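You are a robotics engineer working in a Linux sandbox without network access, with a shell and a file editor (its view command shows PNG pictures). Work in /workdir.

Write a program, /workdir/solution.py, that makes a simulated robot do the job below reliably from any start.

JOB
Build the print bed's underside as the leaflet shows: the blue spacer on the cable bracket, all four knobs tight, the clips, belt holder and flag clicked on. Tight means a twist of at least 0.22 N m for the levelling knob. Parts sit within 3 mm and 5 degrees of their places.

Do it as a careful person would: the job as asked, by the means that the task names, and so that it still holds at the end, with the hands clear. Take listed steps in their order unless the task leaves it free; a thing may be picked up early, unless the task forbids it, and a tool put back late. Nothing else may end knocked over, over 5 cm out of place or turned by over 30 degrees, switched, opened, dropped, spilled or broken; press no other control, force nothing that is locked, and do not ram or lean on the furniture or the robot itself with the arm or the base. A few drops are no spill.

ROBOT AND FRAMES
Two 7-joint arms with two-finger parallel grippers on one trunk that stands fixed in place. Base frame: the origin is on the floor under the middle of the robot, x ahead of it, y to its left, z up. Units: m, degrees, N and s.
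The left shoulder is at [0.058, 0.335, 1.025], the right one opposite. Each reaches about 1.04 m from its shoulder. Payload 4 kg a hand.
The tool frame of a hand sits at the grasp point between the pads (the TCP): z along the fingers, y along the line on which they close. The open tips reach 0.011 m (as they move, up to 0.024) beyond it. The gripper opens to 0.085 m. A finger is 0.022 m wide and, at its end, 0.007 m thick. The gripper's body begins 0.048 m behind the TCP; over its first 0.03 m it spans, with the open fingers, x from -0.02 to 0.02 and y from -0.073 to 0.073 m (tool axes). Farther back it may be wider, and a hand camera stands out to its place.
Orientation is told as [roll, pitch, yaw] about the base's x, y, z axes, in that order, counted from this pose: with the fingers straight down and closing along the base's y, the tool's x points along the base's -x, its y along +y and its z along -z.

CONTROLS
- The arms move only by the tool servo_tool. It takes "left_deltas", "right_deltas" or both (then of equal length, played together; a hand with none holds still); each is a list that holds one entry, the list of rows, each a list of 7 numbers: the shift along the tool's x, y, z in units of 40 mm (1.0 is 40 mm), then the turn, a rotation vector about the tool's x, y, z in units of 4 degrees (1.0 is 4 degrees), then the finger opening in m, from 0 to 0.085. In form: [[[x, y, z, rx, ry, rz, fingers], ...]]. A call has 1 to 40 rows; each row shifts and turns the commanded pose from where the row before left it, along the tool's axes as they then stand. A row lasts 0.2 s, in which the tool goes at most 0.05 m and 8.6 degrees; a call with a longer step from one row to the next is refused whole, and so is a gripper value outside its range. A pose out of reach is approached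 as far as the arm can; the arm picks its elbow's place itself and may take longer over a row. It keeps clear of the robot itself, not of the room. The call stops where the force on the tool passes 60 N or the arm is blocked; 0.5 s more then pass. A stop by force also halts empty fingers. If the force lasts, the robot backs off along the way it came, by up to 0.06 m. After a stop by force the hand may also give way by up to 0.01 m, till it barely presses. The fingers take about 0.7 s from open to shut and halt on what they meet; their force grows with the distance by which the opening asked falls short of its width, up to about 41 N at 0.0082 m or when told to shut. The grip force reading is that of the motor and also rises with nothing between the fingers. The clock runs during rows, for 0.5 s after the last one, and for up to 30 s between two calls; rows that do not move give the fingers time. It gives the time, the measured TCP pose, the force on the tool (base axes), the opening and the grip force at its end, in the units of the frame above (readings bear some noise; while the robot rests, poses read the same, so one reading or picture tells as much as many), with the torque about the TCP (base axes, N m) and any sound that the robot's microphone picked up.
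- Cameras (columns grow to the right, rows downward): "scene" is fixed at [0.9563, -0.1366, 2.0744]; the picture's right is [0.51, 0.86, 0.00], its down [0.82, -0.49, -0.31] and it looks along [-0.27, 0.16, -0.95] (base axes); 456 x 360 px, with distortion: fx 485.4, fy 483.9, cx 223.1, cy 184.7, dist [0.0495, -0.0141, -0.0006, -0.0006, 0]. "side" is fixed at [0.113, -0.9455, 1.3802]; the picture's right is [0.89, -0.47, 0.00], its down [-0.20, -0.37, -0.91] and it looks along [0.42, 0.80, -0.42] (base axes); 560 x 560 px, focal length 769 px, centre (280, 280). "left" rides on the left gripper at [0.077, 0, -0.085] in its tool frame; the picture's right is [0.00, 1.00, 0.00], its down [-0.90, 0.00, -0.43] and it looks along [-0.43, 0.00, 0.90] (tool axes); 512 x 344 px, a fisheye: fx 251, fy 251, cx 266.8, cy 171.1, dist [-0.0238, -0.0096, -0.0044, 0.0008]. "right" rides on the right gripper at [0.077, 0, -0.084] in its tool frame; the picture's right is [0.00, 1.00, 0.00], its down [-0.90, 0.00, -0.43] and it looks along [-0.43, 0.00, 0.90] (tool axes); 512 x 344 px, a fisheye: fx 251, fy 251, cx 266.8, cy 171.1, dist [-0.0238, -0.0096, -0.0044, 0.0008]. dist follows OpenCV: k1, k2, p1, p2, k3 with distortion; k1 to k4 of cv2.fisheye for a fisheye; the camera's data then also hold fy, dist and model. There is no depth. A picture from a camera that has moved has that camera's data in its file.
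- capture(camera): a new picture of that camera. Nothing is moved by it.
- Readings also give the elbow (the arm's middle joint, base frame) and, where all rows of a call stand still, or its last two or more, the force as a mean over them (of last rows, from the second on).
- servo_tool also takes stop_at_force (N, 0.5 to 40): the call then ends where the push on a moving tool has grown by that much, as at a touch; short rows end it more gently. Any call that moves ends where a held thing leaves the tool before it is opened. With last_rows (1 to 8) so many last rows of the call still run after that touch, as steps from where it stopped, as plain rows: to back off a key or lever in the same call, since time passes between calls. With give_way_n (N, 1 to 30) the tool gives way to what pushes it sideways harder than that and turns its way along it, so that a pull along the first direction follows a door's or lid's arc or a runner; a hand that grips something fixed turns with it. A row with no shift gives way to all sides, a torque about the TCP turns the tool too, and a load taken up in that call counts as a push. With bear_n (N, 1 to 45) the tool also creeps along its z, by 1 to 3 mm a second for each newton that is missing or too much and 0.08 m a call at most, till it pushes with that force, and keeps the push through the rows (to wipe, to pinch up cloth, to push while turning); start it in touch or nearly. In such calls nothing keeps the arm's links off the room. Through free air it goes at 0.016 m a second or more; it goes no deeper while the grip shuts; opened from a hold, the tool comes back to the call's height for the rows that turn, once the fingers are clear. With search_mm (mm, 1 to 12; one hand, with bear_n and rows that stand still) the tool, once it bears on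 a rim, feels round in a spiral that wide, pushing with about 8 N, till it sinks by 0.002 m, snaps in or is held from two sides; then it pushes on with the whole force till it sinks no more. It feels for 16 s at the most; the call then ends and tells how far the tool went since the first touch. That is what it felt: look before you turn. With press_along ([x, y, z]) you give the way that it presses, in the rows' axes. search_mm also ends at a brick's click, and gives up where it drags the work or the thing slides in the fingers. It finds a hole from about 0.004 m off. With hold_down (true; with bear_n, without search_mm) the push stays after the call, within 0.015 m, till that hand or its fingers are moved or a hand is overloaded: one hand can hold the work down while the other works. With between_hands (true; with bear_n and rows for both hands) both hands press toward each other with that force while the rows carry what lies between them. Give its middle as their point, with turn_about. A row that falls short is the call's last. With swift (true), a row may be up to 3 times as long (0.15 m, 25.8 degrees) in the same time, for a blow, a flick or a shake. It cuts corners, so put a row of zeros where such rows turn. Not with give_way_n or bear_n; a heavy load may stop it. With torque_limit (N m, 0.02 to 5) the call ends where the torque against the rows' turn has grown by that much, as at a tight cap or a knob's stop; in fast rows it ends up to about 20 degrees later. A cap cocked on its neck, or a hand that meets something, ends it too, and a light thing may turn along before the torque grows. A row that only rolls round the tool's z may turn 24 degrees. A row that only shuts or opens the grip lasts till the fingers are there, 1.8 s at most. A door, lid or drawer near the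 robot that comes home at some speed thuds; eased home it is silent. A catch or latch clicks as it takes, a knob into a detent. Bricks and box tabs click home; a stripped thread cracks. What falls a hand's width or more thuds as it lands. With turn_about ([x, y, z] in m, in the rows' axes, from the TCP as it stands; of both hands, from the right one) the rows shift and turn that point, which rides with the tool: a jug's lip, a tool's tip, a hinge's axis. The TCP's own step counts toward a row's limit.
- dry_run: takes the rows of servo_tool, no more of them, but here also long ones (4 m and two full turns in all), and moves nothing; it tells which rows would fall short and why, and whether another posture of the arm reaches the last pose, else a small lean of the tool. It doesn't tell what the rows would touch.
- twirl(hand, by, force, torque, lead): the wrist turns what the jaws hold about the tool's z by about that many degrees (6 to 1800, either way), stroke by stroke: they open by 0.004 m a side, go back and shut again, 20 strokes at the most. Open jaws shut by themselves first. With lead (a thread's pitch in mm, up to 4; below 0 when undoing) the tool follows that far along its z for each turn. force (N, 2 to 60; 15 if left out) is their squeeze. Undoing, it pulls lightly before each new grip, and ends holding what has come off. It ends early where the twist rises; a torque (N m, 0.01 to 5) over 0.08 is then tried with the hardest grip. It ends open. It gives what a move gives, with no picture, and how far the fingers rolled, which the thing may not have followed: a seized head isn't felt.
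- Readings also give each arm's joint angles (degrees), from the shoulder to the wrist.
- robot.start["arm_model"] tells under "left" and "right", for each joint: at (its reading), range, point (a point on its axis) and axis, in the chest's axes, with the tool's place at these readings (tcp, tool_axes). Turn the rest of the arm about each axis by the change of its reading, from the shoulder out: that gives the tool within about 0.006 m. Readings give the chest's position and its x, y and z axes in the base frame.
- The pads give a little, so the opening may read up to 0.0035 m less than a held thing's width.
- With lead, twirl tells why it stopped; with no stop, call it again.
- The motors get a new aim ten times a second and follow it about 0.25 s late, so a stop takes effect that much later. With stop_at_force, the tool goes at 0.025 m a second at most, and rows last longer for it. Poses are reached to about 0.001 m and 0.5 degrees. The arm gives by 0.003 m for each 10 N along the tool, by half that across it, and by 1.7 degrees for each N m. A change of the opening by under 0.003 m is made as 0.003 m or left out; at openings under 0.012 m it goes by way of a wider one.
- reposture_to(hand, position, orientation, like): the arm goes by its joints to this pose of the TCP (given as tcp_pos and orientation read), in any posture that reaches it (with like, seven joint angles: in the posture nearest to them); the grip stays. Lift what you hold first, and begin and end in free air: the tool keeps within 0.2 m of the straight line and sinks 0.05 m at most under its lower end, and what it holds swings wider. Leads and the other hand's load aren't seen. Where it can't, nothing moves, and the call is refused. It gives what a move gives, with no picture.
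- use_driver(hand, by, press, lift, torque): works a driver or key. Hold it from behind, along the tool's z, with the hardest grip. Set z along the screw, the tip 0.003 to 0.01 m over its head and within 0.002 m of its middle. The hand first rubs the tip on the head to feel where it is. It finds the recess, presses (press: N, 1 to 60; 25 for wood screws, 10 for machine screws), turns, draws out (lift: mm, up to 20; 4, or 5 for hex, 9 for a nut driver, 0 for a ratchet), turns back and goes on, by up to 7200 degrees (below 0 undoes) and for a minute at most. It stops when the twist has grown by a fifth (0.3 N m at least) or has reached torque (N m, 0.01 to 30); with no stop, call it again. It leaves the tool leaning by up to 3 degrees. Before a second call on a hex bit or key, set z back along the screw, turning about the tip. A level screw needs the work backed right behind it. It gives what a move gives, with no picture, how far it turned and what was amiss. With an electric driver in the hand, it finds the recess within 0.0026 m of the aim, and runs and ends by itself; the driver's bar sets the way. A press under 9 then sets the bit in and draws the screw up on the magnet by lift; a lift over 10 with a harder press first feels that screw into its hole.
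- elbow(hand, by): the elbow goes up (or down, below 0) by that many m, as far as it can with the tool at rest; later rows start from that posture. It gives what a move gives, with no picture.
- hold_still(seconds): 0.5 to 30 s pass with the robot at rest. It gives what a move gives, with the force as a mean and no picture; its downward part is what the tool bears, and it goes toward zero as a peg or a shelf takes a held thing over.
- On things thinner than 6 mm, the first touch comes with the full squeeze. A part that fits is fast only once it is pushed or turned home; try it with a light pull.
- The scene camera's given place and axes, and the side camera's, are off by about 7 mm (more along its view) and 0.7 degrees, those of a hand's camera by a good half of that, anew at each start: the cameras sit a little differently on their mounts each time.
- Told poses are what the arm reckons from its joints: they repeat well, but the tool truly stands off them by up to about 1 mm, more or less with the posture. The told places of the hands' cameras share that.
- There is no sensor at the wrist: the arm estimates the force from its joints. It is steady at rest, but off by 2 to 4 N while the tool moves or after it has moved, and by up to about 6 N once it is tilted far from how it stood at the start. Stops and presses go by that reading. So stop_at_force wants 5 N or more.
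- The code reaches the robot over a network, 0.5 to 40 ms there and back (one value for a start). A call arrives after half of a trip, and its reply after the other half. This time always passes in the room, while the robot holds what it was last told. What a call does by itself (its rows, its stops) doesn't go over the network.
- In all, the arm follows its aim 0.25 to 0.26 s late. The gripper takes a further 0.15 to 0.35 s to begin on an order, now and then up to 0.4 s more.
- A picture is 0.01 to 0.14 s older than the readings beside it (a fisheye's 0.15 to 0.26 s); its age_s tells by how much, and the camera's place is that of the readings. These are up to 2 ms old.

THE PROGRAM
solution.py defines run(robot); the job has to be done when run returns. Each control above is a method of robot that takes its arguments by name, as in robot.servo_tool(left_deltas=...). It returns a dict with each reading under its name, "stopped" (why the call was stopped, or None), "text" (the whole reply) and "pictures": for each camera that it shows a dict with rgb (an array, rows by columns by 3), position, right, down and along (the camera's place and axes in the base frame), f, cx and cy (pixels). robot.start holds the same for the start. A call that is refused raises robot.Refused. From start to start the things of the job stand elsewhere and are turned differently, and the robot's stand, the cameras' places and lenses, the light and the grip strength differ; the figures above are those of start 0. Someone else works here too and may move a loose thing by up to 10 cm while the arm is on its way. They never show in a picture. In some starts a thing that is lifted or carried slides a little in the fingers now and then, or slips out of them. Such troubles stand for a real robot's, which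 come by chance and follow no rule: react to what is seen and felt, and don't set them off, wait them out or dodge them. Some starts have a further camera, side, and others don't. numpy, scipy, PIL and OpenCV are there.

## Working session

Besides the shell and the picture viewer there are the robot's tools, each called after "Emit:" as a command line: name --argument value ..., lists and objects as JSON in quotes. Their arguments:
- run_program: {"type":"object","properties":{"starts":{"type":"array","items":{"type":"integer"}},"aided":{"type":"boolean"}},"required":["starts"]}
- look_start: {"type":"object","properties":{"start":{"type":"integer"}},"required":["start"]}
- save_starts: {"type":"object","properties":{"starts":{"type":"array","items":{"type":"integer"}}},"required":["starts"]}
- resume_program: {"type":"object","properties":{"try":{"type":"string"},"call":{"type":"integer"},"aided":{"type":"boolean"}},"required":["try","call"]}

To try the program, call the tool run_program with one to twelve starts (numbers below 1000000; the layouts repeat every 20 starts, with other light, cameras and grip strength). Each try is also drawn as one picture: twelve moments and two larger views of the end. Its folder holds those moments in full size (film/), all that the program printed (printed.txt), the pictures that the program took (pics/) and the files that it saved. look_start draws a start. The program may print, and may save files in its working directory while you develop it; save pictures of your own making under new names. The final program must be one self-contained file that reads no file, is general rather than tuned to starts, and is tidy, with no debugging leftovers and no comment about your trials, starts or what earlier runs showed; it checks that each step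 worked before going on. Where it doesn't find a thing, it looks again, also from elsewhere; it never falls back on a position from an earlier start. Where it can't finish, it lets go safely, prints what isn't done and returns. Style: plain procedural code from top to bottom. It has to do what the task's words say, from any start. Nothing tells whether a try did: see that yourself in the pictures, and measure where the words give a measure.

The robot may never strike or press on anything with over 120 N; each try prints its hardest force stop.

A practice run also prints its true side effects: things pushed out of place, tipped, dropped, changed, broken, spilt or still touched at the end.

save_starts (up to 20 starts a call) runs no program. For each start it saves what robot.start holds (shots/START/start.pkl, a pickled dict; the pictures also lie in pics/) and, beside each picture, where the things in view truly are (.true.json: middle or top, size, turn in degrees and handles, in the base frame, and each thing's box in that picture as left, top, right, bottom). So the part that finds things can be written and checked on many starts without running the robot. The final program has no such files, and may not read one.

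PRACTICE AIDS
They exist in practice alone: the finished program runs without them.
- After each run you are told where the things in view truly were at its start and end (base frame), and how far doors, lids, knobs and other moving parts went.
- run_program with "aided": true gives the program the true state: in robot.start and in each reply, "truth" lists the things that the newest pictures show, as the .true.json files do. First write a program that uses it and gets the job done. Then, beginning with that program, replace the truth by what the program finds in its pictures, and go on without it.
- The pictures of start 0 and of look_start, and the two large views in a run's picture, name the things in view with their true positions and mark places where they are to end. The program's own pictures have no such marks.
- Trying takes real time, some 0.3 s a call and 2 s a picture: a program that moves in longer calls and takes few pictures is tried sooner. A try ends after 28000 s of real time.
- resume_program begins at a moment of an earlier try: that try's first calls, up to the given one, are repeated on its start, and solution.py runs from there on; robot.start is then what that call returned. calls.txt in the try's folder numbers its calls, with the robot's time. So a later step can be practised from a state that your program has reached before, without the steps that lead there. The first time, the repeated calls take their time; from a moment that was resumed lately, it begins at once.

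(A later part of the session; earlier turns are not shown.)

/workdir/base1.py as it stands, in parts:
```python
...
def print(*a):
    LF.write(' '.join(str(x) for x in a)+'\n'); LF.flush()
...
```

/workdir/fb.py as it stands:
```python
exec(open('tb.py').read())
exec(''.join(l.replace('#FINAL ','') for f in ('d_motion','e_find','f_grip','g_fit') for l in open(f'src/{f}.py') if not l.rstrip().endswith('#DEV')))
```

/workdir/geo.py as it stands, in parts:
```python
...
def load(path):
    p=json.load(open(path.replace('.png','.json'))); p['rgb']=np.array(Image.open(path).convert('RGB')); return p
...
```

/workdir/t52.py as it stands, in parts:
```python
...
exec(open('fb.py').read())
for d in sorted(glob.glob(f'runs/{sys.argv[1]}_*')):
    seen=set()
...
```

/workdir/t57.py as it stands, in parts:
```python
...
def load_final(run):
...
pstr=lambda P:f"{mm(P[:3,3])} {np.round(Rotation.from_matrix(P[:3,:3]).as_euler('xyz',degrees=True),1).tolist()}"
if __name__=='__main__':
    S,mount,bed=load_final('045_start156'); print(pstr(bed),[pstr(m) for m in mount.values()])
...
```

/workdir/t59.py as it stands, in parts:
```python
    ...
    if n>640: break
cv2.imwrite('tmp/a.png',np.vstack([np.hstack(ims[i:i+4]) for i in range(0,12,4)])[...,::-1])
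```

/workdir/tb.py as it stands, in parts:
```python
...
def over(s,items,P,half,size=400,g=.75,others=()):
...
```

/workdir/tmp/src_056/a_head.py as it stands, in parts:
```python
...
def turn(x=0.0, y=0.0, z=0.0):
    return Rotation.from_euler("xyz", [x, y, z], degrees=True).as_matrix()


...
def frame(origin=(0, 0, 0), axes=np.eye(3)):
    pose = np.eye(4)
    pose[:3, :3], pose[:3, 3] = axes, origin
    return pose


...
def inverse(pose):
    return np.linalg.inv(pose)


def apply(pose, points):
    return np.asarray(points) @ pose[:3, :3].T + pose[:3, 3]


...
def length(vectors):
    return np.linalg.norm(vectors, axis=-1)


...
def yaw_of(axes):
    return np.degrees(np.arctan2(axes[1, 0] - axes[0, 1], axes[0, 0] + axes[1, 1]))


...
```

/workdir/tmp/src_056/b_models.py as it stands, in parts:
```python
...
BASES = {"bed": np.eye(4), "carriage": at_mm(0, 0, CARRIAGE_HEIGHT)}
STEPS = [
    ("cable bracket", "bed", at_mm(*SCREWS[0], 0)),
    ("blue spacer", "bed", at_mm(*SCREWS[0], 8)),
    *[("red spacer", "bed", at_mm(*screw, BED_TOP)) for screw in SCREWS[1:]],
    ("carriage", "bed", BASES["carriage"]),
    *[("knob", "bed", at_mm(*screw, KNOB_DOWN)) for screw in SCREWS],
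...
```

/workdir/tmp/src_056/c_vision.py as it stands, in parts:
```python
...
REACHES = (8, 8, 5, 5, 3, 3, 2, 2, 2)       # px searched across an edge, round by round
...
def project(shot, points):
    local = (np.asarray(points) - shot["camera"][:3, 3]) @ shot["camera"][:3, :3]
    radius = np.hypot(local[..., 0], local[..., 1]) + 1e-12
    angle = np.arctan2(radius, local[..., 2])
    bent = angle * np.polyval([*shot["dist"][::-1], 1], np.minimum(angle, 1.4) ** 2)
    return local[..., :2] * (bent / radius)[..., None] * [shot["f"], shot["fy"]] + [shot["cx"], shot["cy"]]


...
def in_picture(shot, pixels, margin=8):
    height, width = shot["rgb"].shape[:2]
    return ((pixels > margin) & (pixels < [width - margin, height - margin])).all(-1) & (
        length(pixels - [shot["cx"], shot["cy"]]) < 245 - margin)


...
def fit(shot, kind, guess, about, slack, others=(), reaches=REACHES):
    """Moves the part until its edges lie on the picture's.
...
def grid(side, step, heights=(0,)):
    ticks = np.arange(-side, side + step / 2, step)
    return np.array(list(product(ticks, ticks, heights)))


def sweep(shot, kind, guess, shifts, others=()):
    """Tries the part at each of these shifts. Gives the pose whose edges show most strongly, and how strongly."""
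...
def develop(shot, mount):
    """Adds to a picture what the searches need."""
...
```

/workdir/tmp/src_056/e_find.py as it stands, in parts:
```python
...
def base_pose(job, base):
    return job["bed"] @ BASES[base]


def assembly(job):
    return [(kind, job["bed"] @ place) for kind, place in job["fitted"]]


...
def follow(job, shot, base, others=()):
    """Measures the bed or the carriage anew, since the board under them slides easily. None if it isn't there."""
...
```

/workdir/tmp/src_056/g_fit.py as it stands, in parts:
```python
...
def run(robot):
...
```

Emit:
run_program --starts '[175,177,178,179,180,181,182,183,191,192,193,196]'

```text
start 175: the program ran to its end; ended at 1217 s after 584 calls; force stops 0; side effects: none; picture: runs/056_start175/film.png
truly, at the start (base frame, m): cable bracket middle [0.827, 0.209, 0.758], turned -180.0 degrees; short bed spacer middle [0.777, 0.225, 0.756], turned -90.0 degrees; long bed spacer middle [0.73, 0.225, 0.758], turned -90.0 degrees; long bed spacer middle [0.683, 0.225, 0.758], turned -90.0 degrees; long bed spacer middle [0.636, 0.225, 0.758], turned -90.0 degrees; bed carriage middle [0.715, 0.363, 0.767], turned -90.0 degrees; linear bearing middle [0.769, -0.213, 0.76], turned -90.0 degrees; linear bearing middle [0.769, -0.273, 0.76], turned -90.0 degrees; linear bearing middle [0.701, -0.273, 0.76], turned -90.0 degrees; levelling knob middle [0.771, -0.073, 0.757], turned -90.0 degrees; levelling knob middle [0.771, -0.143, 0.757], turned -90.0 degrees; levelling knob middle [0.701, -0.073, 0.757], turned -90.0 degrees; levelling knob middle [0.701, -0.143, 0.757], turned -90.0 degrees; bearing clip middle [0.637, -0.202, 0.762], turned -90.0 degrees; bearing clip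 middle [0.637, -0.272, 0.762], turned -90.0 degrees; bearing clip middle [0.701, -0.212, 0.762], turned -90.0 degrees
truly, at the end (base frame, m): cable bracket middle [0.782, 0.148, 0.758], turned -91.0 degrees; short bed spacer middle [0.766, 0.148, 0.764], turned -91.0 degrees; long bed spacer middle [0.613, 0.0, 0.762], turned -111.0 degrees; long bed spacer middle [0.615, 0.15, 0.762], turned -80.0 degrees; long bed spacer middle [0.763, -0.002, 0.762], turned -100.0 degrees; bed carriage middle [0.689, 0.074, 0.777], turned -91.0 degrees; linear bearing middle [0.664, 0.113, 0.786], turned -91.0 degrees; linear bearing middle [0.688, 0.037, 0.786], turned -91.0 degrees; linear bearing middle [0.716, 0.111, 0.786], turned -91.0 degrees; levelling knob middle [0.763, -0.002, 0.783], turned -69.0 degrees; levelling knob middle [0.613, 0.0, 0.783], turned 12.0 degrees; levelling knob middle [0.766, 0.148, 0.783], turned -87.0 degrees; levelling knob middle [0.616, 0.15, 0.783], turned -134.0 degrees; bearing clip middle [0.664, 0.112, 0.788], turned -91.0 degrees; bearing clip middle [0.688, 0.037, 0.788], turned -91.0 degrees; bearing clip middle [0.716, 0.111, 0.788], turned -92.0 degrees
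All parts are fitted.

start 177: the program ran to its end; ended at 1150 s after 551 calls; force stops 0; side effects: none; picture: runs/056_start177/film.png
truly, at the start (base frame, m): cable bracket middle [0.827, 0.209, 0.758], turned -180.0 degrees; short bed spacer middle [0.777, 0.225, 0.756], turned -90.0 degrees; long bed spacer middle [0.73, 0.225, 0.758], turned -90.0 degrees; long bed spacer middle [0.683, 0.225, 0.758], turned -90.0 degrees; long bed spacer middle [0.636, 0.225, 0.758], turned -90.0 degrees; bed carriage middle [0.715, 0.363, 0.767], turned -90.0 degrees; linear bearing middle [0.769, -0.213, 0.76], turned -90.0 degrees; linear bearing middle [0.769, -0.273, 0.76], turned -90.0 degrees; linear bearing middle [0.701, -0.273, 0.76], turned -90.0 degrees; levelling knob middle [0.771, -0.073, 0.757], turned -90.0 degrees; levelling knob middle [0.771, -0.143, 0.757], turned -90.0 degrees; levelling knob middle [0.701, -0.073, 0.757], turned -90.0 degrees; levelling knob middle [0.701, -0.143, 0.757], turned -90.0 degrees; bearing clip middle [0.637, -0.202, 0.762], turned -90.0 degrees; bearing clip middle [0.637, -0.272, 0.762], turned -90.0 degrees; bearing clip middle [0.701, -0.212, 0.762], turned -90.0 degrees
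truly, at the end (base frame, m): cable bracket middle [0.778, 0.149, 0.758], turned -91.0 degrees; short bed spacer middle [0.762, 0.148, 0.764], turned -90.0 degrees; long bed spacer middle [0.76, -0.002, 0.762], turned -105.0 degrees; long bed spacer middle [0.612, 0.15, 0.762], turned -83.0 degrees; long bed spacer middle [0.61, 0.0, 0.762], turned -117.0 degrees; bed carriage middle [0.686, 0.075, 0.777], turned -91.0 degrees; linear bearing middle [0.661, 0.113, 0.786], turned -91.0 degrees; linear bearing middle [0.686, 0.038, 0.786], turned -91.0 degrees; linear bearing middle [0.713, 0.111, 0.786], turned -92.0 degrees; levelling knob middle [0.76, -0.002, 0.783], turned -126.0 degrees; levelling knob middle [0.61, 0.001, 0.783], turned -15.0 degrees; levelling knob middle [0.763, 0.148, 0.783], turned -102.0 degrees; levelling knob middle [0.613, 0.151, 0.783], turned -96.0 degrees; bearing clip middle [0.661, 0.112, 0.788], turned -91.0 degrees; bearing clip middle [0.685, 0.038, 0.788], turned -91.0 degrees; bearing clip middle [0.713, 0.111, 0.788], turned -91.0 degrees
All parts are fitted.

start 178: the program ran to its end; ended at 1275 s after 604 calls; force stops 0; side effects: none; picture: runs/056_start178/film.png
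truly, at the start (base frame, m): cable bracket middle [0.827, 0.209, 0.758], turned -180.0 degrees; short bed spacer middle [0.777, 0.225, 0.756], turned -90.0 degrees; long bed spacer middle [0.73, 0.225, 0.758], turned -90.0 degrees; long bed spacer middle [0.683, 0.225, 0.758], turned -90.0 degrees; long bed spacer middle [0.636, 0.225, 0.758], turned -90.0 degrees; bed carriage middle [0.715, 0.363, 0.767], turned -90.0 degrees; linear bearing middle [0.769, -0.213, 0.76], turned -90.0 degrees; linear bearing middle [0.769, -0.273, 0.76], turned -90.0 degrees; linear bearing middle [0.701, -0.273, 0.76], turned -90.0 degrees; levelling knob middle [0.771, -0.073, 0.757], turned -90.0 degrees; levelling knob middle [0.771, -0.143, 0.757], turned -90.0 degrees; levelling knob middle [0.701, -0.073, 0.757], turned -90.0 degrees; levelling knob middle [0.701, -0.143, 0.757], turned -90.0 degrees; bearing clip middle [0.637, -0.202, 0.762], turned -90.0 degrees; bearing clip middle [0.637, -0.272, 0.762], turned -90.0 degrees; bearing clip middle [0.701, -0.212, 0.762], turned -90.0 degrees
truly, at the end (base frame, m): cable bracket middle [0.782, 0.148, 0.758], turned -91.0 degrees; short bed spacer middle [0.766, 0.149, 0.764], turned -30.0 degrees; long bed spacer middle [0.616, 0.151, 0.762], turned -98.0 degrees; long bed spacer middle [0.763, -0.001, 0.762], turned -111.0 degrees; long bed spacer middle [0.613, 0.001, 0.762], turned -107.0 degrees; bed carriage middle [0.689, 0.075, 0.777], turned -91.0 degrees; linear bearing middle [0.664, 0.112, 0.786], turned -91.0 degrees; linear bearing middle [0.689, 0.038, 0.786], turned -91.0 degrees; linear bearing middle [0.716, 0.112, 0.786], turned -91.0 degrees; levelling knob middle [0.763, -0.001, 0.783], turned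 -111.0 degrees; levelling knob middle [0.613, 0.001, 0.783], turned 14.0 degrees; levelling knob middle [0.766, 0.149, 0.783], turned -78.0 degrees; levelling knob middle [0.616, 0.151, 0.783], turned -120.0 degrees; bearing clip middle [0.716, 0.111, 0.788], turned -91.0 degrees; bearing clip middle [0.664, 0.112, 0.788], turned -91.0 degrees; bearing clip middle [0.689, 0.038, 0.788], turned -91.0 degrees
clip: it slipped out of the fingers; trying again
All parts are fitted.

start 179: the program ran to its end; ended at 1208 s after 568 calls; force stops 0; side effects: none; picture: runs/056_start179/film.png
truly, at the start (base frame, m): cable bracket middle [0.827, 0.209, 0.758], turned -180.0 degrees; short bed spacer middle [0.777, 0.225, 0.756], turned -90.0 degrees; long bed spacer middle [0.73, 0.225, 0.758], turned -90.0 degrees; long bed spacer middle [0.683, 0.225, 0.758], turned -90.0 degrees; long bed spacer middle [0.636, 0.225, 0.758], turned -90.0 degrees; bed carriage middle [0.715, 0.363, 0.767], turned -90.0 degrees; linear bearing middle [0.769, -0.213, 0.76], turned -90.0 degrees; linear bearing middle [0.769, -0.273, 0.76], turned -90.0 degrees; linear bearing middle [0.701, -0.273, 0.76], turned -90.0 degrees; levelling knob middle [0.771, -0.073, 0.757], turned -90.0 degrees; levelling knob middle [0.771, -0.143, 0.757], turned -90.0 degrees; levelling knob middle [0.701, -0.073, 0.757], turned -90.0 degrees; levelling knob middle [0.701, -0.143, 0.757], turned -90.0 degrees; bearing clip middle [0.637, -0.202, 0.762], turned -90.0 degrees; bearing clip middle [0.637, -0.272, 0.762], turned -90.0 degrees; bearing clip middle [0.701, -0.212, 0.762], turned -90.0 degrees
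truly, at the end (base frame, m): cable bracket middle [0.782, 0.149, 0.758], turned -90.0 degrees; short bed spacer middle [0.765, 0.149, 0.764], turned -94.0 degrees; long bed spacer middle [0.616, 0.15, 0.762], turned -95.0 degrees; long bed spacer middle [0.614, 0.001, 0.762], turned -120.0 degrees; long bed spacer middle [0.764, -0.001, 0.762], turned -108.0 degrees; bed carriage middle [0.69, 0.075, 0.777], turned -91.0 degrees; linear bearing middle [0.665, 0.113, 0.786], turned -91.0 degrees; linear bearing middle [0.69, 0.039, 0.786], turned -90.0 degrees; linear bearing middle [0.717, 0.112, 0.786], turned 89.0 degrees; levelling knob middle [0.614, 0.001, 0.783], turned 30.0 degrees; levelling knob middle [0.616, 0.151, 0.783], turned -128.0 degrees; levelling knob middle [0.766, 0.149, 0.783], turned -86.0 degrees; levelling knob middle [0.764, -0.001, 0.783], turned -57.0 degrees; bearing clip middle [0.664, 0.113, 0.788], turned -91.0 degrees; bearing clip middle [0.689, 0.038, 0.788], turned -92.0 degrees; bearing clip middle [0.716, 0.112, 0.788], turned -91.0 degrees
All parts are fitted.

start 180: the program ran to its end; ended at 1241 s after 582 calls; force stops 0; side effects: none; picture: runs/056_start180/film.png
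truly, at the start (base frame, m): cable bracket middle [0.827, 0.209, 0.758], turned -180.0 degrees; short bed spacer middle [0.777, 0.225, 0.756], turned -90.0 degrees; long bed spacer middle [0.73, 0.225, 0.758], turned -90.0 degrees; long bed spacer middle [0.683, 0.225, 0.758], turned -90.0 degrees; long bed spacer middle [0.636, 0.225, 0.758], turned -90.0 degrees; bed carriage middle [0.715, 0.363, 0.767], turned -90.0 degrees; linear bearing middle [0.769, -0.213, 0.76], turned -90.0 degrees; linear bearing middle [0.769, -0.273, 0.76], turned -90.0 degrees; linear bearing middle [0.701, -0.273, 0.76], turned -90.0 degrees; levelling knob middle [0.771, -0.073, 0.757], turned -90.0 degrees; levelling knob middle [0.771, -0.143, 0.757], turned -90.0 degrees; levelling knob middle [0.701, -0.073, 0.757], turned -90.0 degrees; levelling knob middle [0.701, -0.143, 0.757], turned -90.0 degrees; bearing clip middle [0.637, -0.202, 0.762], turned -90.0 degrees; bearing clip middle [0.637, -0.272, 0.762], turned -90.0 degrees; bearing clip middle [0.701, -0.212, 0.762], turned -90.0 degrees
truly, at the end (base frame, m): cable bracket middle [0.78, 0.149, 0.758], turned -91.0 degrees; short bed spacer middle [0.764, 0.149, 0.764], turned -89.0 degrees; long bed spacer middle [0.612, 0.0, 0.762], turned -116.0 degrees; long bed spacer middle [0.614, 0.151, 0.762], turned -92.0 degrees; long bed spacer middle [0.763, -0.001, 0.762], turned -105.0 degrees; bed carriage middle [0.688, 0.074, 0.777], turned -91.0 degrees; linear bearing middle [0.663, 0.112, 0.786], turned -90.0 degrees; linear bearing middle [0.688, 0.037, 0.786], turned -91.0 degrees; linear bearing middle [0.715, 0.11, 0.786], turned 90.0 degrees; levelling knob middle [0.763, -0.001, 0.783], turned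 -79.0 degrees; levelling knob middle [0.613, 0.001, 0.783], turned -7.0 degrees; levelling knob middle [0.764, 0.149, 0.783], turned -80.0 degrees; levelling knob middle [0.614, 0.151, 0.783], turned -98.0 degrees; bearing clip middle [0.663, 0.112, 0.788], turned -91.0 degrees; bearing clip middle [0.688, 0.037, 0.788], turned -91.0 degrees; bearing clip middle [0.715, 0.111, 0.788], turned -91.0 degrees
carriage: it slipped out of the fingers; trying again
All parts are fitted.

start 181: the program ran to its end; ended at 1124 s after 536 calls; force stops 0; side effects: none; picture: runs/056_start181/film.png
truly, at the start (base frame, m): cable bracket middle [0.827, 0.209, 0.758], turned -180.0 degrees; short bed spacer middle [0.777, 0.225, 0.756], turned -90.0 degrees; long bed spacer middle [0.73, 0.225, 0.758], turned -90.0 degrees; long bed spacer middle [0.683, 0.225, 0.758], turned -90.0 degrees; long bed spacer middle [0.636, 0.225, 0.758], turned -90.0 degrees; bed carriage middle [0.715, 0.363, 0.767], turned -90.0 degrees; linear bearing middle [0.769, -0.213, 0.76], turned -90.0 degrees; linear bearing middle [0.769, -0.273, 0.76], turned -90.0 degrees; linear bearing middle [0.701, -0.273, 0.76], turned -90.0 degrees; levelling knob middle [0.771, -0.073, 0.757], turned -90.0 degrees; levelling knob middle [0.771, -0.143, 0.757], turned -90.0 degrees; levelling knob middle [0.701, -0.073, 0.757], turned -90.0 degrees; levelling knob middle [0.701, -0.143, 0.757], turned -90.0 degrees; bearing clip middle [0.637, -0.202, 0.762], turned -90.0 degrees; bearing clip middle [0.637, -0.272, 0.762], turned -90.0 degrees; bearing clip middle [0.701, -0.212, 0.762], turned -90.0 degrees
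truly, at the end (base frame, m): cable bracket middle [0.783, 0.149, 0.758], turned -92.0 degrees; short bed spacer middle [0.767, 0.149, 0.764], turned -90.0 degrees; long bed spacer middle [0.615, 0.001, 0.762], turned -119.0 degrees; long bed spacer middle [0.617, 0.151, 0.762], turned -93.0 degrees; long bed spacer middle [0.765, -0.001, 0.762], turned -105.0 degrees; bed carriage middle [0.691, 0.075, 0.777], turned -91.0 degrees; linear bearing middle [0.666, 0.113, 0.786], turned -91.0 degrees; linear bearing middle [0.69, 0.038, 0.786], turned -91.0 degrees; linear bearing middle [0.718, 0.112, 0.786], turned -91.0 degrees; levelling knob middle [0.765, -0.001, 0.783], turned -71.0 degrees; levelling knob middle [0.615, 0.001, 0.783], turned 2.0 degrees; levelling knob middle [0.767, 0.149, 0.783], turned -89.0 degrees; levelling knob middle [0.617, 0.151, 0.783], turned -68.0 degrees; bearing clip middle [0.666, 0.112, 0.788], turned -91.0 degrees; bearing clip middle [0.691, 0.038, 0.788], turned -91.0 degrees; bearing clip middle [0.718, 0.111, 0.788], turned -91.0 degrees
All parts are fitted.

start 182: the program ran to its end; ended at 1306 s after 608 calls; force stops 0; side effects: none; picture: runs/056_start182/film.png
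truly, at the start (base frame, m): cable bracket middle [0.827, 0.209, 0.758], turned -180.0 degrees; short bed spacer middle [0.777, 0.225, 0.756], turned -90.0 degrees; long bed spacer middle [0.73, 0.225, 0.758], turned -90.0 degrees; long bed spacer middle [0.683, 0.225, 0.758], turned -90.0 degrees; long bed spacer middle [0.636, 0.225, 0.758], turned -90.0 degrees; bed carriage middle [0.715, 0.363, 0.767], turned -90.0 degrees; linear bearing middle [0.769, -0.213, 0.76], turned -90.0 degrees; linear bearing middle [0.769, -0.273, 0.76], turned -90.0 degrees; linear bearing middle [0.701, -0.273, 0.76], turned -90.0 degrees; levelling knob middle [0.771, -0.073, 0.757], turned -90.0 degrees; levelling knob middle [0.771, -0.143, 0.757], turned -90.0 degrees; levelling knob middle [0.701, -0.073, 0.757], turned -90.0 degrees; levelling knob middle [0.701, -0.143, 0.757], turned -90.0 degrees; bearing clip middle [0.637, -0.202, 0.762], turned -90.0 degrees; bearing clip middle [0.637, -0.272, 0.762], turned -90.0 degrees; bearing clip middle [0.701, -0.212, 0.762], turned -90.0 degrees
truly, at the end (base frame, m): cable bracket middle [0.781, 0.148, 0.758], turned -92.0 degrees; long bed spacer middle [0.611, 0.001, 0.762], turned -77.0 degrees; long bed spacer middle [0.614, 0.151, 0.762], turned -87.0 degrees; long bed spacer middle [0.762, -0.001, 0.762], turned 26.0 degrees; bed carriage middle [0.688, 0.075, 0.777], turned -91.0 degrees; linear bearing middle [0.663, 0.112, 0.786], turned -91.0 degrees; linear bearing middle [0.687, 0.039, 0.786], turned -91.0 degrees; linear bearing middle [0.715, 0.112, 0.786], turned -91.0 degrees; levelling knob middle [0.762, -0.002, 0.783], turned -56.0 degrees; levelling knob middle [0.612, 0.001, 0.783], turned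 52.0 degrees; levelling knob middle [0.764, 0.148, 0.783], turned -79.0 degrees; levelling knob middle [0.614, 0.151, 0.783], turned -127.0 degrees; bearing clip middle [0.714, 0.111, 0.788], turned -91.0 degrees; bearing clip middle [0.687, 0.038, 0.788], turned -92.0 degrees; bearing clip middle [0.662, 0.112, 0.788], turned -91.0 degrees; belt holder middle [0.688, 0.075, 0.785], turned 89.0 degrees
red spacer: the fingers didn't get hold of it; trying again
All parts are fitted.

start 183: the program ran to its end; ended at 1233 s after 584 calls; force stops 0; side effects: none; picture: runs/056_start183/film.png
truly, at the start (base frame, m): cable bracket middle [0.827, 0.209, 0.758], turned -180.0 degrees; short bed spacer middle [0.777, 0.225, 0.756], turned -90.0 degrees; long bed spacer middle [0.73, 0.225, 0.758], turned -90.0 degrees; long bed spacer middle [0.683, 0.225, 0.758], turned -90.0 degrees; long bed spacer middle [0.636, 0.225, 0.758], turned -90.0 degrees; bed carriage middle [0.715, 0.363, 0.767], turned -90.0 degrees; linear bearing middle [0.769, -0.213, 0.76], turned -90.0 degrees; linear bearing middle [0.769, -0.273, 0.76], turned -90.0 degrees; linear bearing middle [0.701, -0.273, 0.76], turned -90.0 degrees; levelling knob middle [0.771, -0.073, 0.757], turned -90.0 degrees; levelling knob middle [0.771, -0.143, 0.757], turned -90.0 degrees; levelling knob middle [0.701, -0.073, 0.757], turned -90.0 degrees; levelling knob middle [0.701, -0.143, 0.757], turned -90.0 degrees; bearing clip middle [0.637, -0.202, 0.762], turned -90.0 degrees; bearing clip middle [0.637, -0.272, 0.762], turned -90.0 degrees; bearing clip middle [0.701, -0.212, 0.762], turned -90.0 degrees
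truly, at the end (base frame, m): cable bracket middle [0.782, 0.149, 0.758], turned -91.0 degrees; short bed spacer middle [0.766, 0.15, 0.764], turned -91.0 degrees; long bed spacer middle [0.616, 0.152, 0.762], turned -93.0 degrees; long bed spacer middle [0.613, 0.002, 0.762], turned -108.0 degrees; long bed spacer middle [0.764, -0.001, 0.762], turned -104.0 degrees; bed carriage middle [0.69, 0.075, 0.777], turned -91.0 degrees; linear bearing middle [0.689, 0.039, 0.786], turned -91.0 degrees; linear bearing middle [0.665, 0.113, 0.786], turned -91.0 degrees; linear bearing middle [0.716, 0.112, 0.786], turned -91.0 degrees; levelling knob middle [0.613, 0.002, 0.783], turned 22.0 degrees; levelling knob middle [0.616, 0.152, 0.783], turned -110.0 degrees; levelling knob middle [0.766, 0.149, 0.783], turned -68.0 degrees; levelling knob middle [0.763, -0.001, 0.783], turned -121.0 degrees; bearing clip middle [0.664, 0.113, 0.788], turned -91.0 degrees; bearing clip middle [0.689, 0.038, 0.788], turned -91.0 degrees; bearing clip middle [0.716, 0.112, 0.788], turned -91.0 degrees
All parts are fitted.

start 191: the program ran to its end; ended at 1507 s after 728 calls; force stops 0; side effects: none; picture: runs/056_start191/film.png
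truly, at the start (base frame, m): cable bracket middle [0.827, 0.209, 0.758], turned -180.0 degrees; short bed spacer middle [0.777, 0.225, 0.756], turned -90.0 degrees; long bed spacer middle [0.73, 0.225, 0.758], turned -90.0 degrees; long bed spacer middle [0.683, 0.225, 0.758], turned -90.0 degrees; long bed spacer middle [0.636, 0.225, 0.758], turned -90.0 degrees; bed carriage middle [0.715, 0.363, 0.767], turned -90.0 degrees; linear bearing middle [0.769, -0.213, 0.76], turned -90.0 degrees; linear bearing middle [0.769, -0.273, 0.76], turned -90.0 degrees; linear bearing middle [0.701, -0.273, 0.76], turned -90.0 degrees; levelling knob middle [0.771, -0.073, 0.757], turned -90.0 degrees; levelling knob middle [0.771, -0.143, 0.757], turned -90.0 degrees; levelling knob middle [0.701, -0.073, 0.757], turned -90.0 degrees; levelling knob middle [0.701, -0.143, 0.757], turned -90.0 degrees; bearing clip middle [0.637, -0.202, 0.762], turned -90.0 degrees; bearing clip middle [0.637, -0.272, 0.762], turned -90.0 degrees; bearing clip middle [0.701, -0.212, 0.762], turned -90.0 degrees
truly, at the end (base frame, m): cable bracket middle [0.782, 0.147, 0.758], turned -90.0 degrees; short bed spacer middle [0.766, 0.147, 0.764], turned -91.0 degrees; long bed spacer middle [0.616, 0.148, 0.762], turned -88.0 degrees; long bed spacer middle [0.615, -0.003, 0.762], turned -114.0 degrees; long bed spacer middle [0.766, -0.003, 0.762], turned -104.0 degrees; bed carriage middle [0.691, 0.073, 0.777], turned -90.0 degrees; linear bearing middle [0.665, 0.111, 0.786], turned -90.0 degrees; linear bearing middle [0.691, 0.035, 0.786], turned 89.0 degrees; linear bearing middle [0.717, 0.11, 0.786], turned -90.0 degrees; levelling knob middle [0.765, -0.003, 0.783], turned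 -122.0 degrees; levelling knob middle [0.615, -0.003, 0.783], turned 14.0 degrees; levelling knob middle [0.766, 0.147, 0.783], turned -74.0 degrees; levelling knob middle [0.616, 0.147, 0.783], turned -139.0 degrees; bearing clip middle [0.717, 0.11, 0.788], turned -90.0 degrees; bearing clip middle [0.691, 0.036, 0.788], turned -90.0 degrees; bearing clip middle [0.665, 0.11, 0.788], turned -89.0 degrees
cable bracket: it isn't home; trying again
knob: the fingers didn't get hold of it; trying again
bearing: it slipped out of the fingers; trying again
All parts are fitted.

start 192: the program ran to its end; ended at 1263 s after 591 calls; force stops 0; side effects: none; picture: runs/056_start192/film.png
truly, at the start (base frame, m): cable bracket middle [0.827, 0.209, 0.758], turned -180.0 degrees; short bed spacer middle [0.777, 0.225, 0.756], turned -90.0 degrees; long bed spacer middle [0.73, 0.225, 0.758], turned -90.0 degrees; long bed spacer middle [0.683, 0.225, 0.758], turned -90.0 degrees; long bed spacer middle [0.636, 0.225, 0.758], turned -90.0 degrees; bed carriage middle [0.715, 0.363, 0.767], turned -90.0 degrees; linear bearing middle [0.769, -0.213, 0.76], turned -90.0 degrees; linear bearing middle [0.769, -0.273, 0.76], turned -90.0 degrees; linear bearing middle [0.701, -0.273, 0.76], turned -90.0 degrees; levelling knob middle [0.771, -0.073, 0.757], turned -90.0 degrees; levelling knob middle [0.771, -0.143, 0.757], turned -90.0 degrees; levelling knob middle [0.701, -0.073, 0.757], turned -90.0 degrees; levelling knob middle [0.701, -0.143, 0.757], turned -90.0 degrees; bearing clip middle [0.637, -0.202, 0.762], turned -90.0 degrees; bearing clip middle [0.637, -0.272, 0.762], turned -90.0 degrees; bearing clip middle [0.701,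 -0.212, 0.762], turned -90.0 degrees
truly, at the end (base frame, m): cable bracket middle [0.784, 0.149, 0.758], turned -92.0 degrees; short bed spacer middle [0.768, 0.149, 0.764], turned -27.0 degrees; long bed spacer middle [0.616, 0.002, 0.762], turned -121.0 degrees; long bed spacer middle [0.766, 0.0, 0.762], turned -107.0 degrees; long bed spacer middle [0.619, 0.152, 0.762], turned -89.0 degrees; bed carriage middle [0.692, 0.076, 0.777], turned -91.0 degrees; linear bearing middle [0.692, 0.04, 0.786], turned -90.0 degrees; linear bearing middle [0.667, 0.114, 0.786], turned -91.0 degrees; linear bearing middle [0.719, 0.113, 0.786], turned 89.0 degrees; levelling knob middle [0.616, 0.002, 0.783], turned 30.0 degrees; levelling knob middle [0.618, 0.152, 0.783], turned -125.0 degrees; levelling knob middle [0.768, 0.15, 0.783], turned -93.0 degrees; levelling knob middle [0.766, 0.0, 0.783], turned -121.0 degrees; bearing clip middle [0.667, 0.114, 0.788], turned -91.0 degrees; bearing clip middle [0.692, 0.039, 0.788], turned -91.0 degrees; bearing clip middle [0.719, 0.113, 0.788], turned -91.0 degrees
All parts are fitted.

start 193: the program ran to its end; ended at 1187 s after 554 calls; force stops 0; side effects: none; picture: runs/056_start193/film.png
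truly, at the start (base frame, m): cable bracket middle [0.827, 0.209, 0.758], turned -180.0 degrees; short bed spacer middle [0.777, 0.225, 0.756], turned -90.0 degrees; long bed spacer middle [0.73, 0.225, 0.758], turned -90.0 degrees; long bed spacer middle [0.683, 0.225, 0.758], turned -90.0 degrees; long bed spacer middle [0.636, 0.225, 0.758], turned -90.0 degrees; bed carriage middle [0.715, 0.363, 0.767], turned -90.0 degrees; linear bearing middle [0.769, -0.213, 0.76], turned -90.0 degrees; linear bearing middle [0.769, -0.273, 0.76], turned -90.0 degrees; linear bearing middle [0.701, -0.273, 0.76], turned -90.0 degrees; levelling knob middle [0.771, -0.073, 0.757], turned -90.0 degrees; levelling knob middle [0.771, -0.143, 0.757], turned -90.0 degrees; levelling knob middle [0.701, -0.073, 0.757], turned -90.0 degrees; levelling knob middle [0.701, -0.143, 0.757], turned -90.0 degrees; bearing clip middle [0.637, -0.202, 0.762], turned -90.0 degrees; bearing clip middle [0.637, -0.272, 0.762], turned -90.0 degrees; bearing clip middle [0.701, -0.212, 0.762], turned -90.0 degrees
truly, at the end (base frame, m): cable bracket middle [0.782, 0.149, 0.758], turned -90.0 degrees; short bed spacer middle [0.766, 0.148, 0.764], turned -93.0 degrees; long bed spacer middle [0.616, 0.149, 0.762], turned -94.0 degrees; long bed spacer middle [0.615, -0.001, 0.762], turned -99.0 degrees; long bed spacer middle [0.765, -0.001, 0.762], turned -107.0 degrees; bed carriage middle [0.691, 0.073, 0.777], turned -90.0 degrees; linear bearing middle [0.691, 0.036, 0.786], turned -91.0 degrees; linear bearing middle [0.665, 0.11, 0.786], turned -90.0 degrees; linear bearing middle [0.717, 0.11, 0.786], turned -91.0 degrees; levelling knob middle [0.766, -0.002, 0.783], turned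 -88.0 degrees; levelling knob middle [0.616, -0.001, 0.783], turned 1.0 degrees; levelling knob middle [0.767, 0.148, 0.783], turned -73.0 degrees; levelling knob middle [0.617, 0.149, 0.783], turned -81.0 degrees; bearing clip middle [0.665, 0.111, 0.788], turned -91.0 degrees; bearing clip middle [0.69, 0.036, 0.788], turned -91.0 degrees; bearing clip middle [0.717, 0.11, 0.788], turned -91.0 degrees
All parts are fitted.

start 196: the program ran to its end; ended at 1257 s after 601 calls; force stops 0; side effects: none; picture: runs/056_start196/film.png
truly, at the start (base frame, m): cable bracket middle [0.827, 0.209, 0.758], turned -180.0 degrees; short bed spacer middle [0.777, 0.225, 0.756], turned -90.0 degrees; long bed spacer middle [0.73, 0.225, 0.758], turned -90.0 degrees; long bed spacer middle [0.683, 0.225, 0.758], turned -90.0 degrees; long bed spacer middle [0.636, 0.225, 0.758], turned -90.0 degrees; bed carriage middle [0.715, 0.363, 0.767], turned -90.0 degrees; linear bearing middle [0.769, -0.213, 0.76], turned -90.0 degrees; linear bearing middle [0.769, -0.273, 0.76], turned -90.0 degrees; linear bearing middle [0.701, -0.273, 0.76], turned -90.0 degrees; levelling knob middle [0.771, -0.073, 0.757], turned -90.0 degrees; levelling knob middle [0.771, -0.143, 0.757], turned -90.0 degrees; levelling knob middle [0.701, -0.073, 0.757], turned -90.0 degrees; levelling knob middle [0.701, -0.143, 0.757], turned -90.0 degrees; bearing clip middle [0.637, -0.202, 0.762], turned -90.0 degrees; bearing clip middle [0.637, -0.272, 0.762], turned -90.0 degrees; bearing clip middle [0.701, -0.212, 0.762], turned -90.0 degrees
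truly, at the end (base frame, m): cable bracket middle [0.782, 0.148, 0.758], turned -95.0 degrees; short bed spacer middle [0.765, 0.149, 0.764], turned -96.0 degrees; long bed spacer middle [0.613, 0.002, 0.762], turned -111.0 degrees; long bed spacer middle [0.616, 0.151, 0.762], turned -88.0 degrees; long bed spacer middle [0.763, -0.002, 0.762], turned -109.0 degrees; bed carriage middle [0.689, 0.075, 0.777], turned -91.0 degrees; linear bearing middle [0.663, 0.112, 0.786], turned -91.0 degrees; linear bearing middle [0.689, 0.038, 0.786], turned -91.0 degrees; linear bearing middle [0.715, 0.111, 0.786], turned -91.0 degrees; levelling knob middle [0.613, 0.001, 0.783], turned 9.0 degrees; levelling knob middle [0.615, 0.151, 0.783], turned -114.0 degrees; levelling knob middle [0.765, 0.149, 0.783], turned -90.0 degrees; levelling knob middle [0.763, -0.001, 0.783], turned -83.0 degrees; bearing clip middle [0.664, 0.112, 0.788], turned -91.0 degrees; bearing clip middle [0.689, 0.038, 0.788], turned -90.0 degrees; bearing clip middle [0.716, 0.111, 0.788], turned -91.0 degrees
All parts are fitted.
```

```bash
cd /workdir; cat > t60.py <<'EOF'
from t57 import *
from multiprocessing import Pool
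def one(run):
    S,mount,bed=load_final(run)
    pickle.dump((S,mount,bed),open(f'tmp/s_{run}.pkl','wb'))
    n=max(S); s=S[n]; s['gap']=0.02; develop(s,mount[s['hand']])
    job={'bed':bed,'fitted':[(a,BASES[b]@p) for a,b,p in STEPS],'loose':[]}
    c=follow(job,s,'carriage'); out=run[-3:]
    for k,b,p in STEPS[-2:]:
        g=c@p; f,sup=fit(s,k,g,g,[2,2,2,1,1,4],[t for t in assembly(job) if t[0]!=k],REACHES[3:])
        out+=f' | {k} {sup:.2f} {pstr(inverse(g)@f)}'
    im=over(s,[],apply(c,[0,0,.01]),.075,300,.7); cv2.putText(im,run[-3:],(4,14),0,.5,(255,255,0),1)
    return out,im
if __name__=='__main__':
    runs=sorted(os.path.basename(r) for r in glob.glob(f'runs/{sys.argv[1]}_*'))
    R=Pool(4).map(one,runs)
    for o,_ in R: print(o)
    ims=[i for _,i in R]
    cv2.imwrite('tmp/a.png',np.vstack([np.hstack(ims[i:i+4]) for i in range(0,12,4)])[...,::-1])
EOF
time python t60.py 056 2>&1 | grep -v follow
```

```text
175 | belt holder 0.87 [-0.4, -0.2, -0.4] [-0.2, 0.2, -0.8] | flag 0.87 [-0.6, 0.4, -0.0] [-0.4, 0.3, -0.7]
177 | belt holder 0.86 [-0.3, -0.1, -0.5] [-0.2, -0.2, -1.2] | flag 0.90 [-0.1, 0.3, 0.8] [0.1, -0.2, 0.1]
178 | belt holder 0.86 [-0.1, -0.2, -0.4] [-0.5, -0.1, -0.7] | flag 0.90 [0.0, 0.4, 0.3] [-0.1, -0.4, -0.4]
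179 | belt holder 0.81 [-0.2, 0.2, -1.2] [0.4, 0.2, -0.3] | flag 0.87 [-0.2, 0.1, -0.2] [-0.3, 0.3, 0.4]
180 | belt holder 0.80 [-0.5, 0.2, -1.8] [-0.4, -0.1, -0.6] | flag 0.81 [-0.8, 0.5, 0.3] [-0.2, 0.8, 0.1]
181 | belt holder 0.81 [-0.5, 0.1, -1.2] [-0.0, -0.1, -1.1] | flag 0.89 [-0.4, 0.6, -0.5] [-0.3, -0.3, -1.1]
182 | belt holder 0.77 [-0.5, -0.0, -1.9] [-0.1, 0.5, -1.5] | flag 0.85 [-0.1, 0.3, -0.4] [-0.5, -0.4, -0.3]
183 | belt holder 0.87 [-0.6, 0.0, -1.4] [-0.2, -0.1, -1.1] | flag 0.70 [-0.3, 0.4, 0.3] [-0.0, 0.5, -0.1]
191 | belt holder 0.87 [-0.7, 0.1, -0.9] [-0.2, 0.1, -0.5] | flag 0.88 [-0.4, 0.5, 0.0] [0.0, 0.4, -0.1]
192 | belt holder 0.83 [-0.4, 0.0, -0.9] [0.0, -0.1, -0.9] | flag 0.74 [-0.2, 0.3, 0.3] [-0.1, 0.2, 0.0]
193 | belt holder 0.85 [-0.4, 0.2, -1.4] [-0.2, 0.1, -1.1] | flag 0.90 [-0.1, 0.3, -0.1] [-0.4, -0.4, -0.2]
196 | belt holder 0.88 [-0.6, 0.2, -1.0] [-0.2, 0.0, -0.7] | flag 0.94 [-0.6, 0.4, -0.4] [-0.4, 0.2, -0.1]
real	0m23.385s
user	0m41.739s
sys	0m3.580s
```

View /workdir/tmp/a.png

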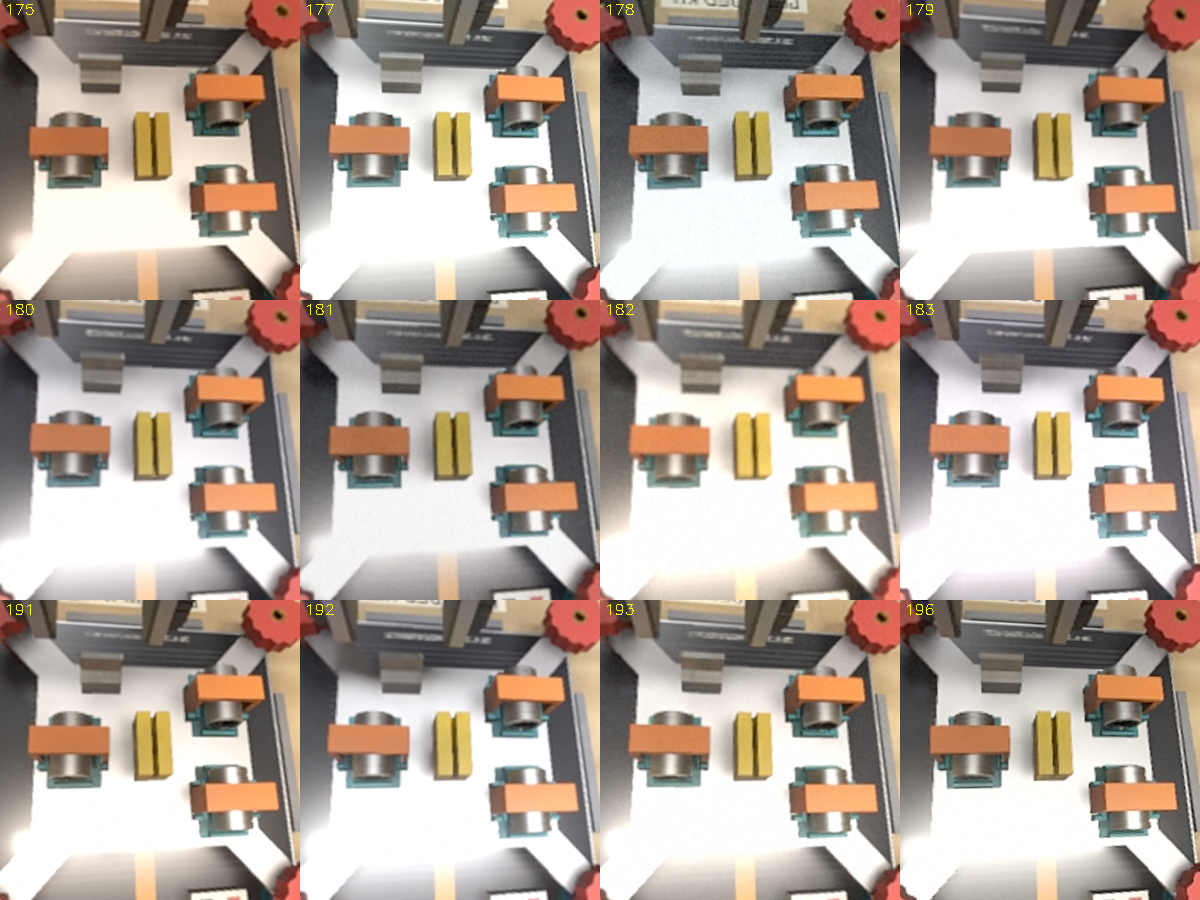

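```bash
cd /workdir && cat > t61.py <<'EOF'
from t57 import *
from multiprocessing import Pool
def one(run):
    p=f'tmp/s_{run}.pkl'
    S,mount,bed=pickle.load(open(p,'rb')) if os.path.exists(p) else load_final(run)
    job={'bed':bed,'fitted':[(a,BASES[b]@p) for a,b,p in STEPS[:2]],'loose':[]}; out=run[-3:]+':'
    for n in sorted(S):
        if n<40 or n>330: continue
        s=S[n]; s['gap']=0.05; develop(s,mount[s['hand']])
        g=job['bed']@STEPS[0][2]
        if not in_picture(s,project(s,g[None,:3,3]))[0] or length((s['camera']-g)[:3,3])>.24: continue
        job['fitted']=[(a,BASES[b]@p) for a,b,p in STEPS[:6]]
        on=fit(s,'carriage',*[sweep(s,'carriage',base_pose(job,'carriage'),grid(.005,.001))[0]]*2,[3,3,.4,.05,.05,1],(),REACHES[2:])[1]>.4
        if not on: job['fitted']=job['fitted'][:2]
        b=follow(job,s,'bed')
        if b is None: continue
        g=b@STEPS[0][2]; oth=assembly(job)[1:]
        f,sup=max((fit(s,'cable bracket',g@frame(axes=turn(z=y)),g,[.5,.5,.3,.2,.2,5],oth,REACHES[4:]) for y in (-4,-2,0,2)),key=itemgetter(1))
        if sup>.55: out+=f" {n}{'c'*int(on)}:{yaw_of(inverse(g)@f):.1f}({sup:.2f})"
    return out
if __name__=='__main__':
    for o in Pool(4).map(one,sorted(os.path.basename(r) for r in glob.glob('runs/056_*'))+['048_start173']): print(o.replace('(0.','(.'))
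EOF
python t61.py 2>&1 | grep -v follow; sed -n 306,335p src/e_find.py | grep -v DEV
```

```text
175: 52:0.2(.74) 54:1.7(.68) 59:0.4(.62) 66:-0.0(.70) 81:-0.6(.75) 96:0.5(.80) 116:0.2(.70) 122c:0.3(.79) 125c:0.4(.73) 207c:0.9(.66) 214c:0.4(.63)
177: 45:0.4(.85) 47:0.3(.78) 52:-0.1(.76) 58:0.6(.82) 60:0.5(.85) 73:-0.1(.91) 105:0.2(.70) 111c:0.4(.84) 114c:0.7(.80) 204c:0.5(.66) 211c:0.3(.80)
178: 63:-0.7(.63) 66:-0.7(.62) 68:-0.6(.71) 73:-1.7(.57) 79:-0.5(.74) 81:-0.0(.82) 95:0.1(.88) 126:-0.0(.70) 135c:-0.3(.78) 213c:-0.9(.63) 220:-0.0(.75)
179: 53:-0.0(.76) 55:0.0(.79) 60:0.4(.74) 66:0.1(.76) 81:0.4(.87) 94:0.5(.85) 112:0.4(.76) 118c:0.5(.84) 121c:0.3(.83) 203c:0.8(.70) 210c:1.0(.79)
180: 53:-0.1(.81) 55:0.0(.75) 60:-0.7(.68) 66:-0.4(.76) 68:3.8(.57) 81:-0.0(.75) 94:-0.1(.81) 125:0.2(.84) 130:-0.5(.74) 139c:-0.2(.76) 217c:1.0(.73) 224c:-0.2(.72)
181: 44:-0.8(.87) 46:-0.7(.72) 51:-1.1(.66) 57:-0.9(.72) 59:0.3(.59) 72:-1.2(.74) 85:-0.9(.87) 103:-1.0(.74) 112c:-0.8(.77) 199c:-0.3(.72) 206:-0.7(.71)
182: 53:-0.7(.85) 55:-0.8(.86) 60:-0.9(.71) 66:-0.8(.73) 68:-0.5(.86) 96:-1.2(.87) 109:-0.3(.90) 129:-0.6(.78) 135c:-0.5(.84) 138c:-0.6(.79) 225c:-0.8(.76) 232c:-1.1(.83)
183: 52:-0.1(.87) 54:0.2(.81) 59:-0.1(.73) 65:-0.3(.78) 80:-0.0(.85) 93:-0.3(.80) 120c:-0.2(.76) 200c:-0.6(.72) 208c:-0.1(.81)
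191: 54:-3.4(.72) 57:-3.4(.73) 60:-3.4(.74) 67:-0.4(.74) 69:1.0(.69) 74:0.2(.64) 82:-0.4(.63) 97:0.1(.78) 112:0.4(.77) 132:0.3(.71) 141c:0.8(.76) 222c:0.9(.60) 229:0.4(.61)
192: 53:-1.9(.68) 56:-1.6(.62) 58:-0.7(.71) 71:-0.8(.72) 73:-1.1(.81) 99:-1.3(.89) 117:-1.3(.80) 126c:-1.6(.76) 207c:-1.7(.61) 214:-1.2(.76)
193: 52:0.2(.84) 54:0.8(.73) 59:0.3(.78) 67:0.7(.76) 82:0.9(.85) 95:0.1(.85) 115:0.8(.72) 121c:1.2(.83) 124c:1.4(.76) 202c:1.3(.70) 210c:0.4(.76)
196: 53:-1.2(.82) 55:-1.1(.75) 60:-1.4(.70) 68:-1.1(.75) 83:-1.6(.83) 97:-1.1(.86) 115:-1.6(.73) 121c:-1.3(.84) 124c:-1.0(.78) 202c:-3.9(.72) 209:-4.1(.73)
173: 46:-0.9(.85) 48:-0.9(.80) 53:-0.5(.81) 61:-1.8(.75) 63:-1.4(.88) 77:-1.5(.79) 109:-2.0(.78) 119c:-1.5(.78) 225c:-2.3(.73) 233c:-1.9(.80)


def shows_in_place(shot, kind, pose, support):
    """Whether the picture bears out a fitted part. The pale ones can't be told by their colour."""
    if kind == "bearing":
        return support > 0.3 and coloured_share(shot, kind, pose, "teal") < 0.4
    share = coloured_share(shot, kind, pose, PARTS[kind]["colour"])
    return support > (0.47 if kind == "flag" else 0.3) and (share > 0.45 or share > 0.2 and support > 0.65)


def find_in_place(job, shot, kind, base, place):
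    """How the part stands against its place, if the picture shows it there or a little above. Otherwise None."""
    pose = follow(job, shot, base, [(kind, base_pose(job, base) @ place)])
    if pose is None:
        return None
    expected, best = pose @ place, (0.0, None)
    others = [thing for thing in assembly(job) if thing[0] != kind or length((thing[1] - expected)[:3, 3]) > 0.003]
    for lift in np.arange(0, 0.009, 0.002):
        start = raised(expected, lift)
        found, support = fit(shot, kind, start, start, [0.5, 0.5, 0.7, 0.5, 0.5, 3], others, REACHES[2:])
        if shows_in_place(shot, kind, found, support):
            best = max(best, (support - 40 * lift, inverse(expected) @ found), key=itemgetter(0))
    return best[1]
```

```bash
cd /workdir; awk '$1>=136 && $1<=203 {printf "%s:%.1f%s ", $1, $2-p, ($4=="capture"?"C":"")} {p=$2}' runs/056_start196/calls.txt; cat > solution.py <<'EOF'
def run(robot):
    print({k: v for k, v in robot.start.items() if k.startswith("left_") and "joint" not in k})
EOF
```

```text
136:1.3 137:4.4 138:1.5 139:4.1 140:1.3 141:4.4 142:1.8 143:4.1 144:1.3 145:4.7 146:1.5 147:4.2 148:1.7 149:4.4 150:1.8 151:4.2 152:1.3 153:4.6 154:1.3 155:4.1 156:1.3 157:4.6 158:1.5 159:4.1 160:1.6 161:4.3 162:1.3 163:6.6 164:1.7 165:4.3 166:0.9 167:1.6 168:4.8 169:2.1 170:4.3 171:1.3 172:5.0 173:1.9 174:4.6 175:1.5 176:4.1 177:1.3 178:4.4 179:1.5 180:4.1 181:1.3 182:4.4 183:1.3 184:4.1 185:1.3 186:4.4 187:1.5 188:5.3 189:1.8 190:4.4 191:1.6 192:4.1 193:1.3 194:4.3 195:1.4 196:3.1 197:0.7 198:0.7 199:0.8 200:1.3 201:2.1 202:0.0C 203:3.4 
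```

Emit:
resume_program --try "056_start196" --call 195

```text
start 196: the program ran to its end; ended at 395 s after 0 calls; force stops 0; side effects: heatbed knob2 is still touched; picture: runs/057_start196/film.png
truly, at the start (base frame, m): cable bracket middle [0.827, 0.209, 0.758], turned -180.0 degrees; short bed spacer middle [0.777, 0.225, 0.756], turned -90.0 degrees; long bed spacer middle [0.73, 0.225, 0.758], turned -90.0 degrees; long bed spacer middle [0.683, 0.225, 0.758], turned -90.0 degrees; long bed spacer middle [0.636, 0.225, 0.758], turned -90.0 degrees; bed carriage middle [0.715, 0.363, 0.767], turned -90.0 degrees; linear bearing middle [0.769, -0.213, 0.76], turned -90.0 degrees; linear bearing middle [0.769, -0.273, 0.76], turned -90.0 degrees; linear bearing middle [0.701, -0.273, 0.76], turned -90.0 degrees; levelling knob middle [0.771, -0.073, 0.757], turned -90.0 degrees; levelling knob middle [0.771, -0.143, 0.757], turned -90.0 degrees; levelling knob middle [0.701, -0.073, 0.757], turned -90.0 degrees; levelling knob middle [0.701, -0.143, 0.757], turned -90.0 degrees; bearing clip middle [0.637, -0.202, 0.762], turned -90.0 degrees; bearing clip middle [0.637, -0.272, 0.762], turned -90.0 degrees; bearing clip middle [0.701, -0.212, 0.762], turned -90.0 degrees
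truly, at the end (base frame, m): cable bracket middle [0.781, 0.148, 0.758], turned -95.0 degrees; short bed spacer middle [0.765, 0.149, 0.764], turned -95.0 degrees; long bed spacer middle [0.614, 0.0, 0.762], turned -108.0 degrees; long bed spacer middle [0.615, 0.15, 0.762], turned -87.0 degrees; long bed spacer middle [0.764, -0.001, 0.762], turned -108.0 degrees; bed carriage middle [0.689, 0.074, 0.777], turned -90.0 degrees; linear bearing middle [0.769, -0.213, 0.76], turned -90.0 degrees; linear bearing middle [0.769, -0.273, 0.76], turned -90.0 degrees; linear bearing middle [0.701, -0.273, 0.76], turned -90.0 degrees; levelling knob middle [0.771, -0.073, 0.757], turned -90.0 degrees; levelling knob middle [0.771, -0.143, 0.757], turned -90.0 degrees; levelling knob middle [0.764, 0.149, 0.783], turned 19.0 degrees; levelling knob middle [0.701, -0.143, 0.757], turned -90.0 degrees; bearing clip middle [0.637, -0.202, 0.762], turned -90.0 degrees; bearing clip middle [0.637, -0.272, 0.762], turned -90.0 degrees; bearing clip middle [0.701, -0.212, 0.762], turned -90.0 degrees
{'left_tcp_pos': [0.7618, 0.1447, 0.8028], 'left_orientation': [0.0, 7.8, -122.9], 'left_contact_force': [-0.4, 0.7, -0.2], 'left_mean force': [0.01, 0.52, -0.66], 'left_torque': [-0.16, 0.06, 0.12], 'left_finger_gap': 0.0343, 'left_finger_force': 43.5, 'left_elbow': [0.4479, 0.222, 1.148]}
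```

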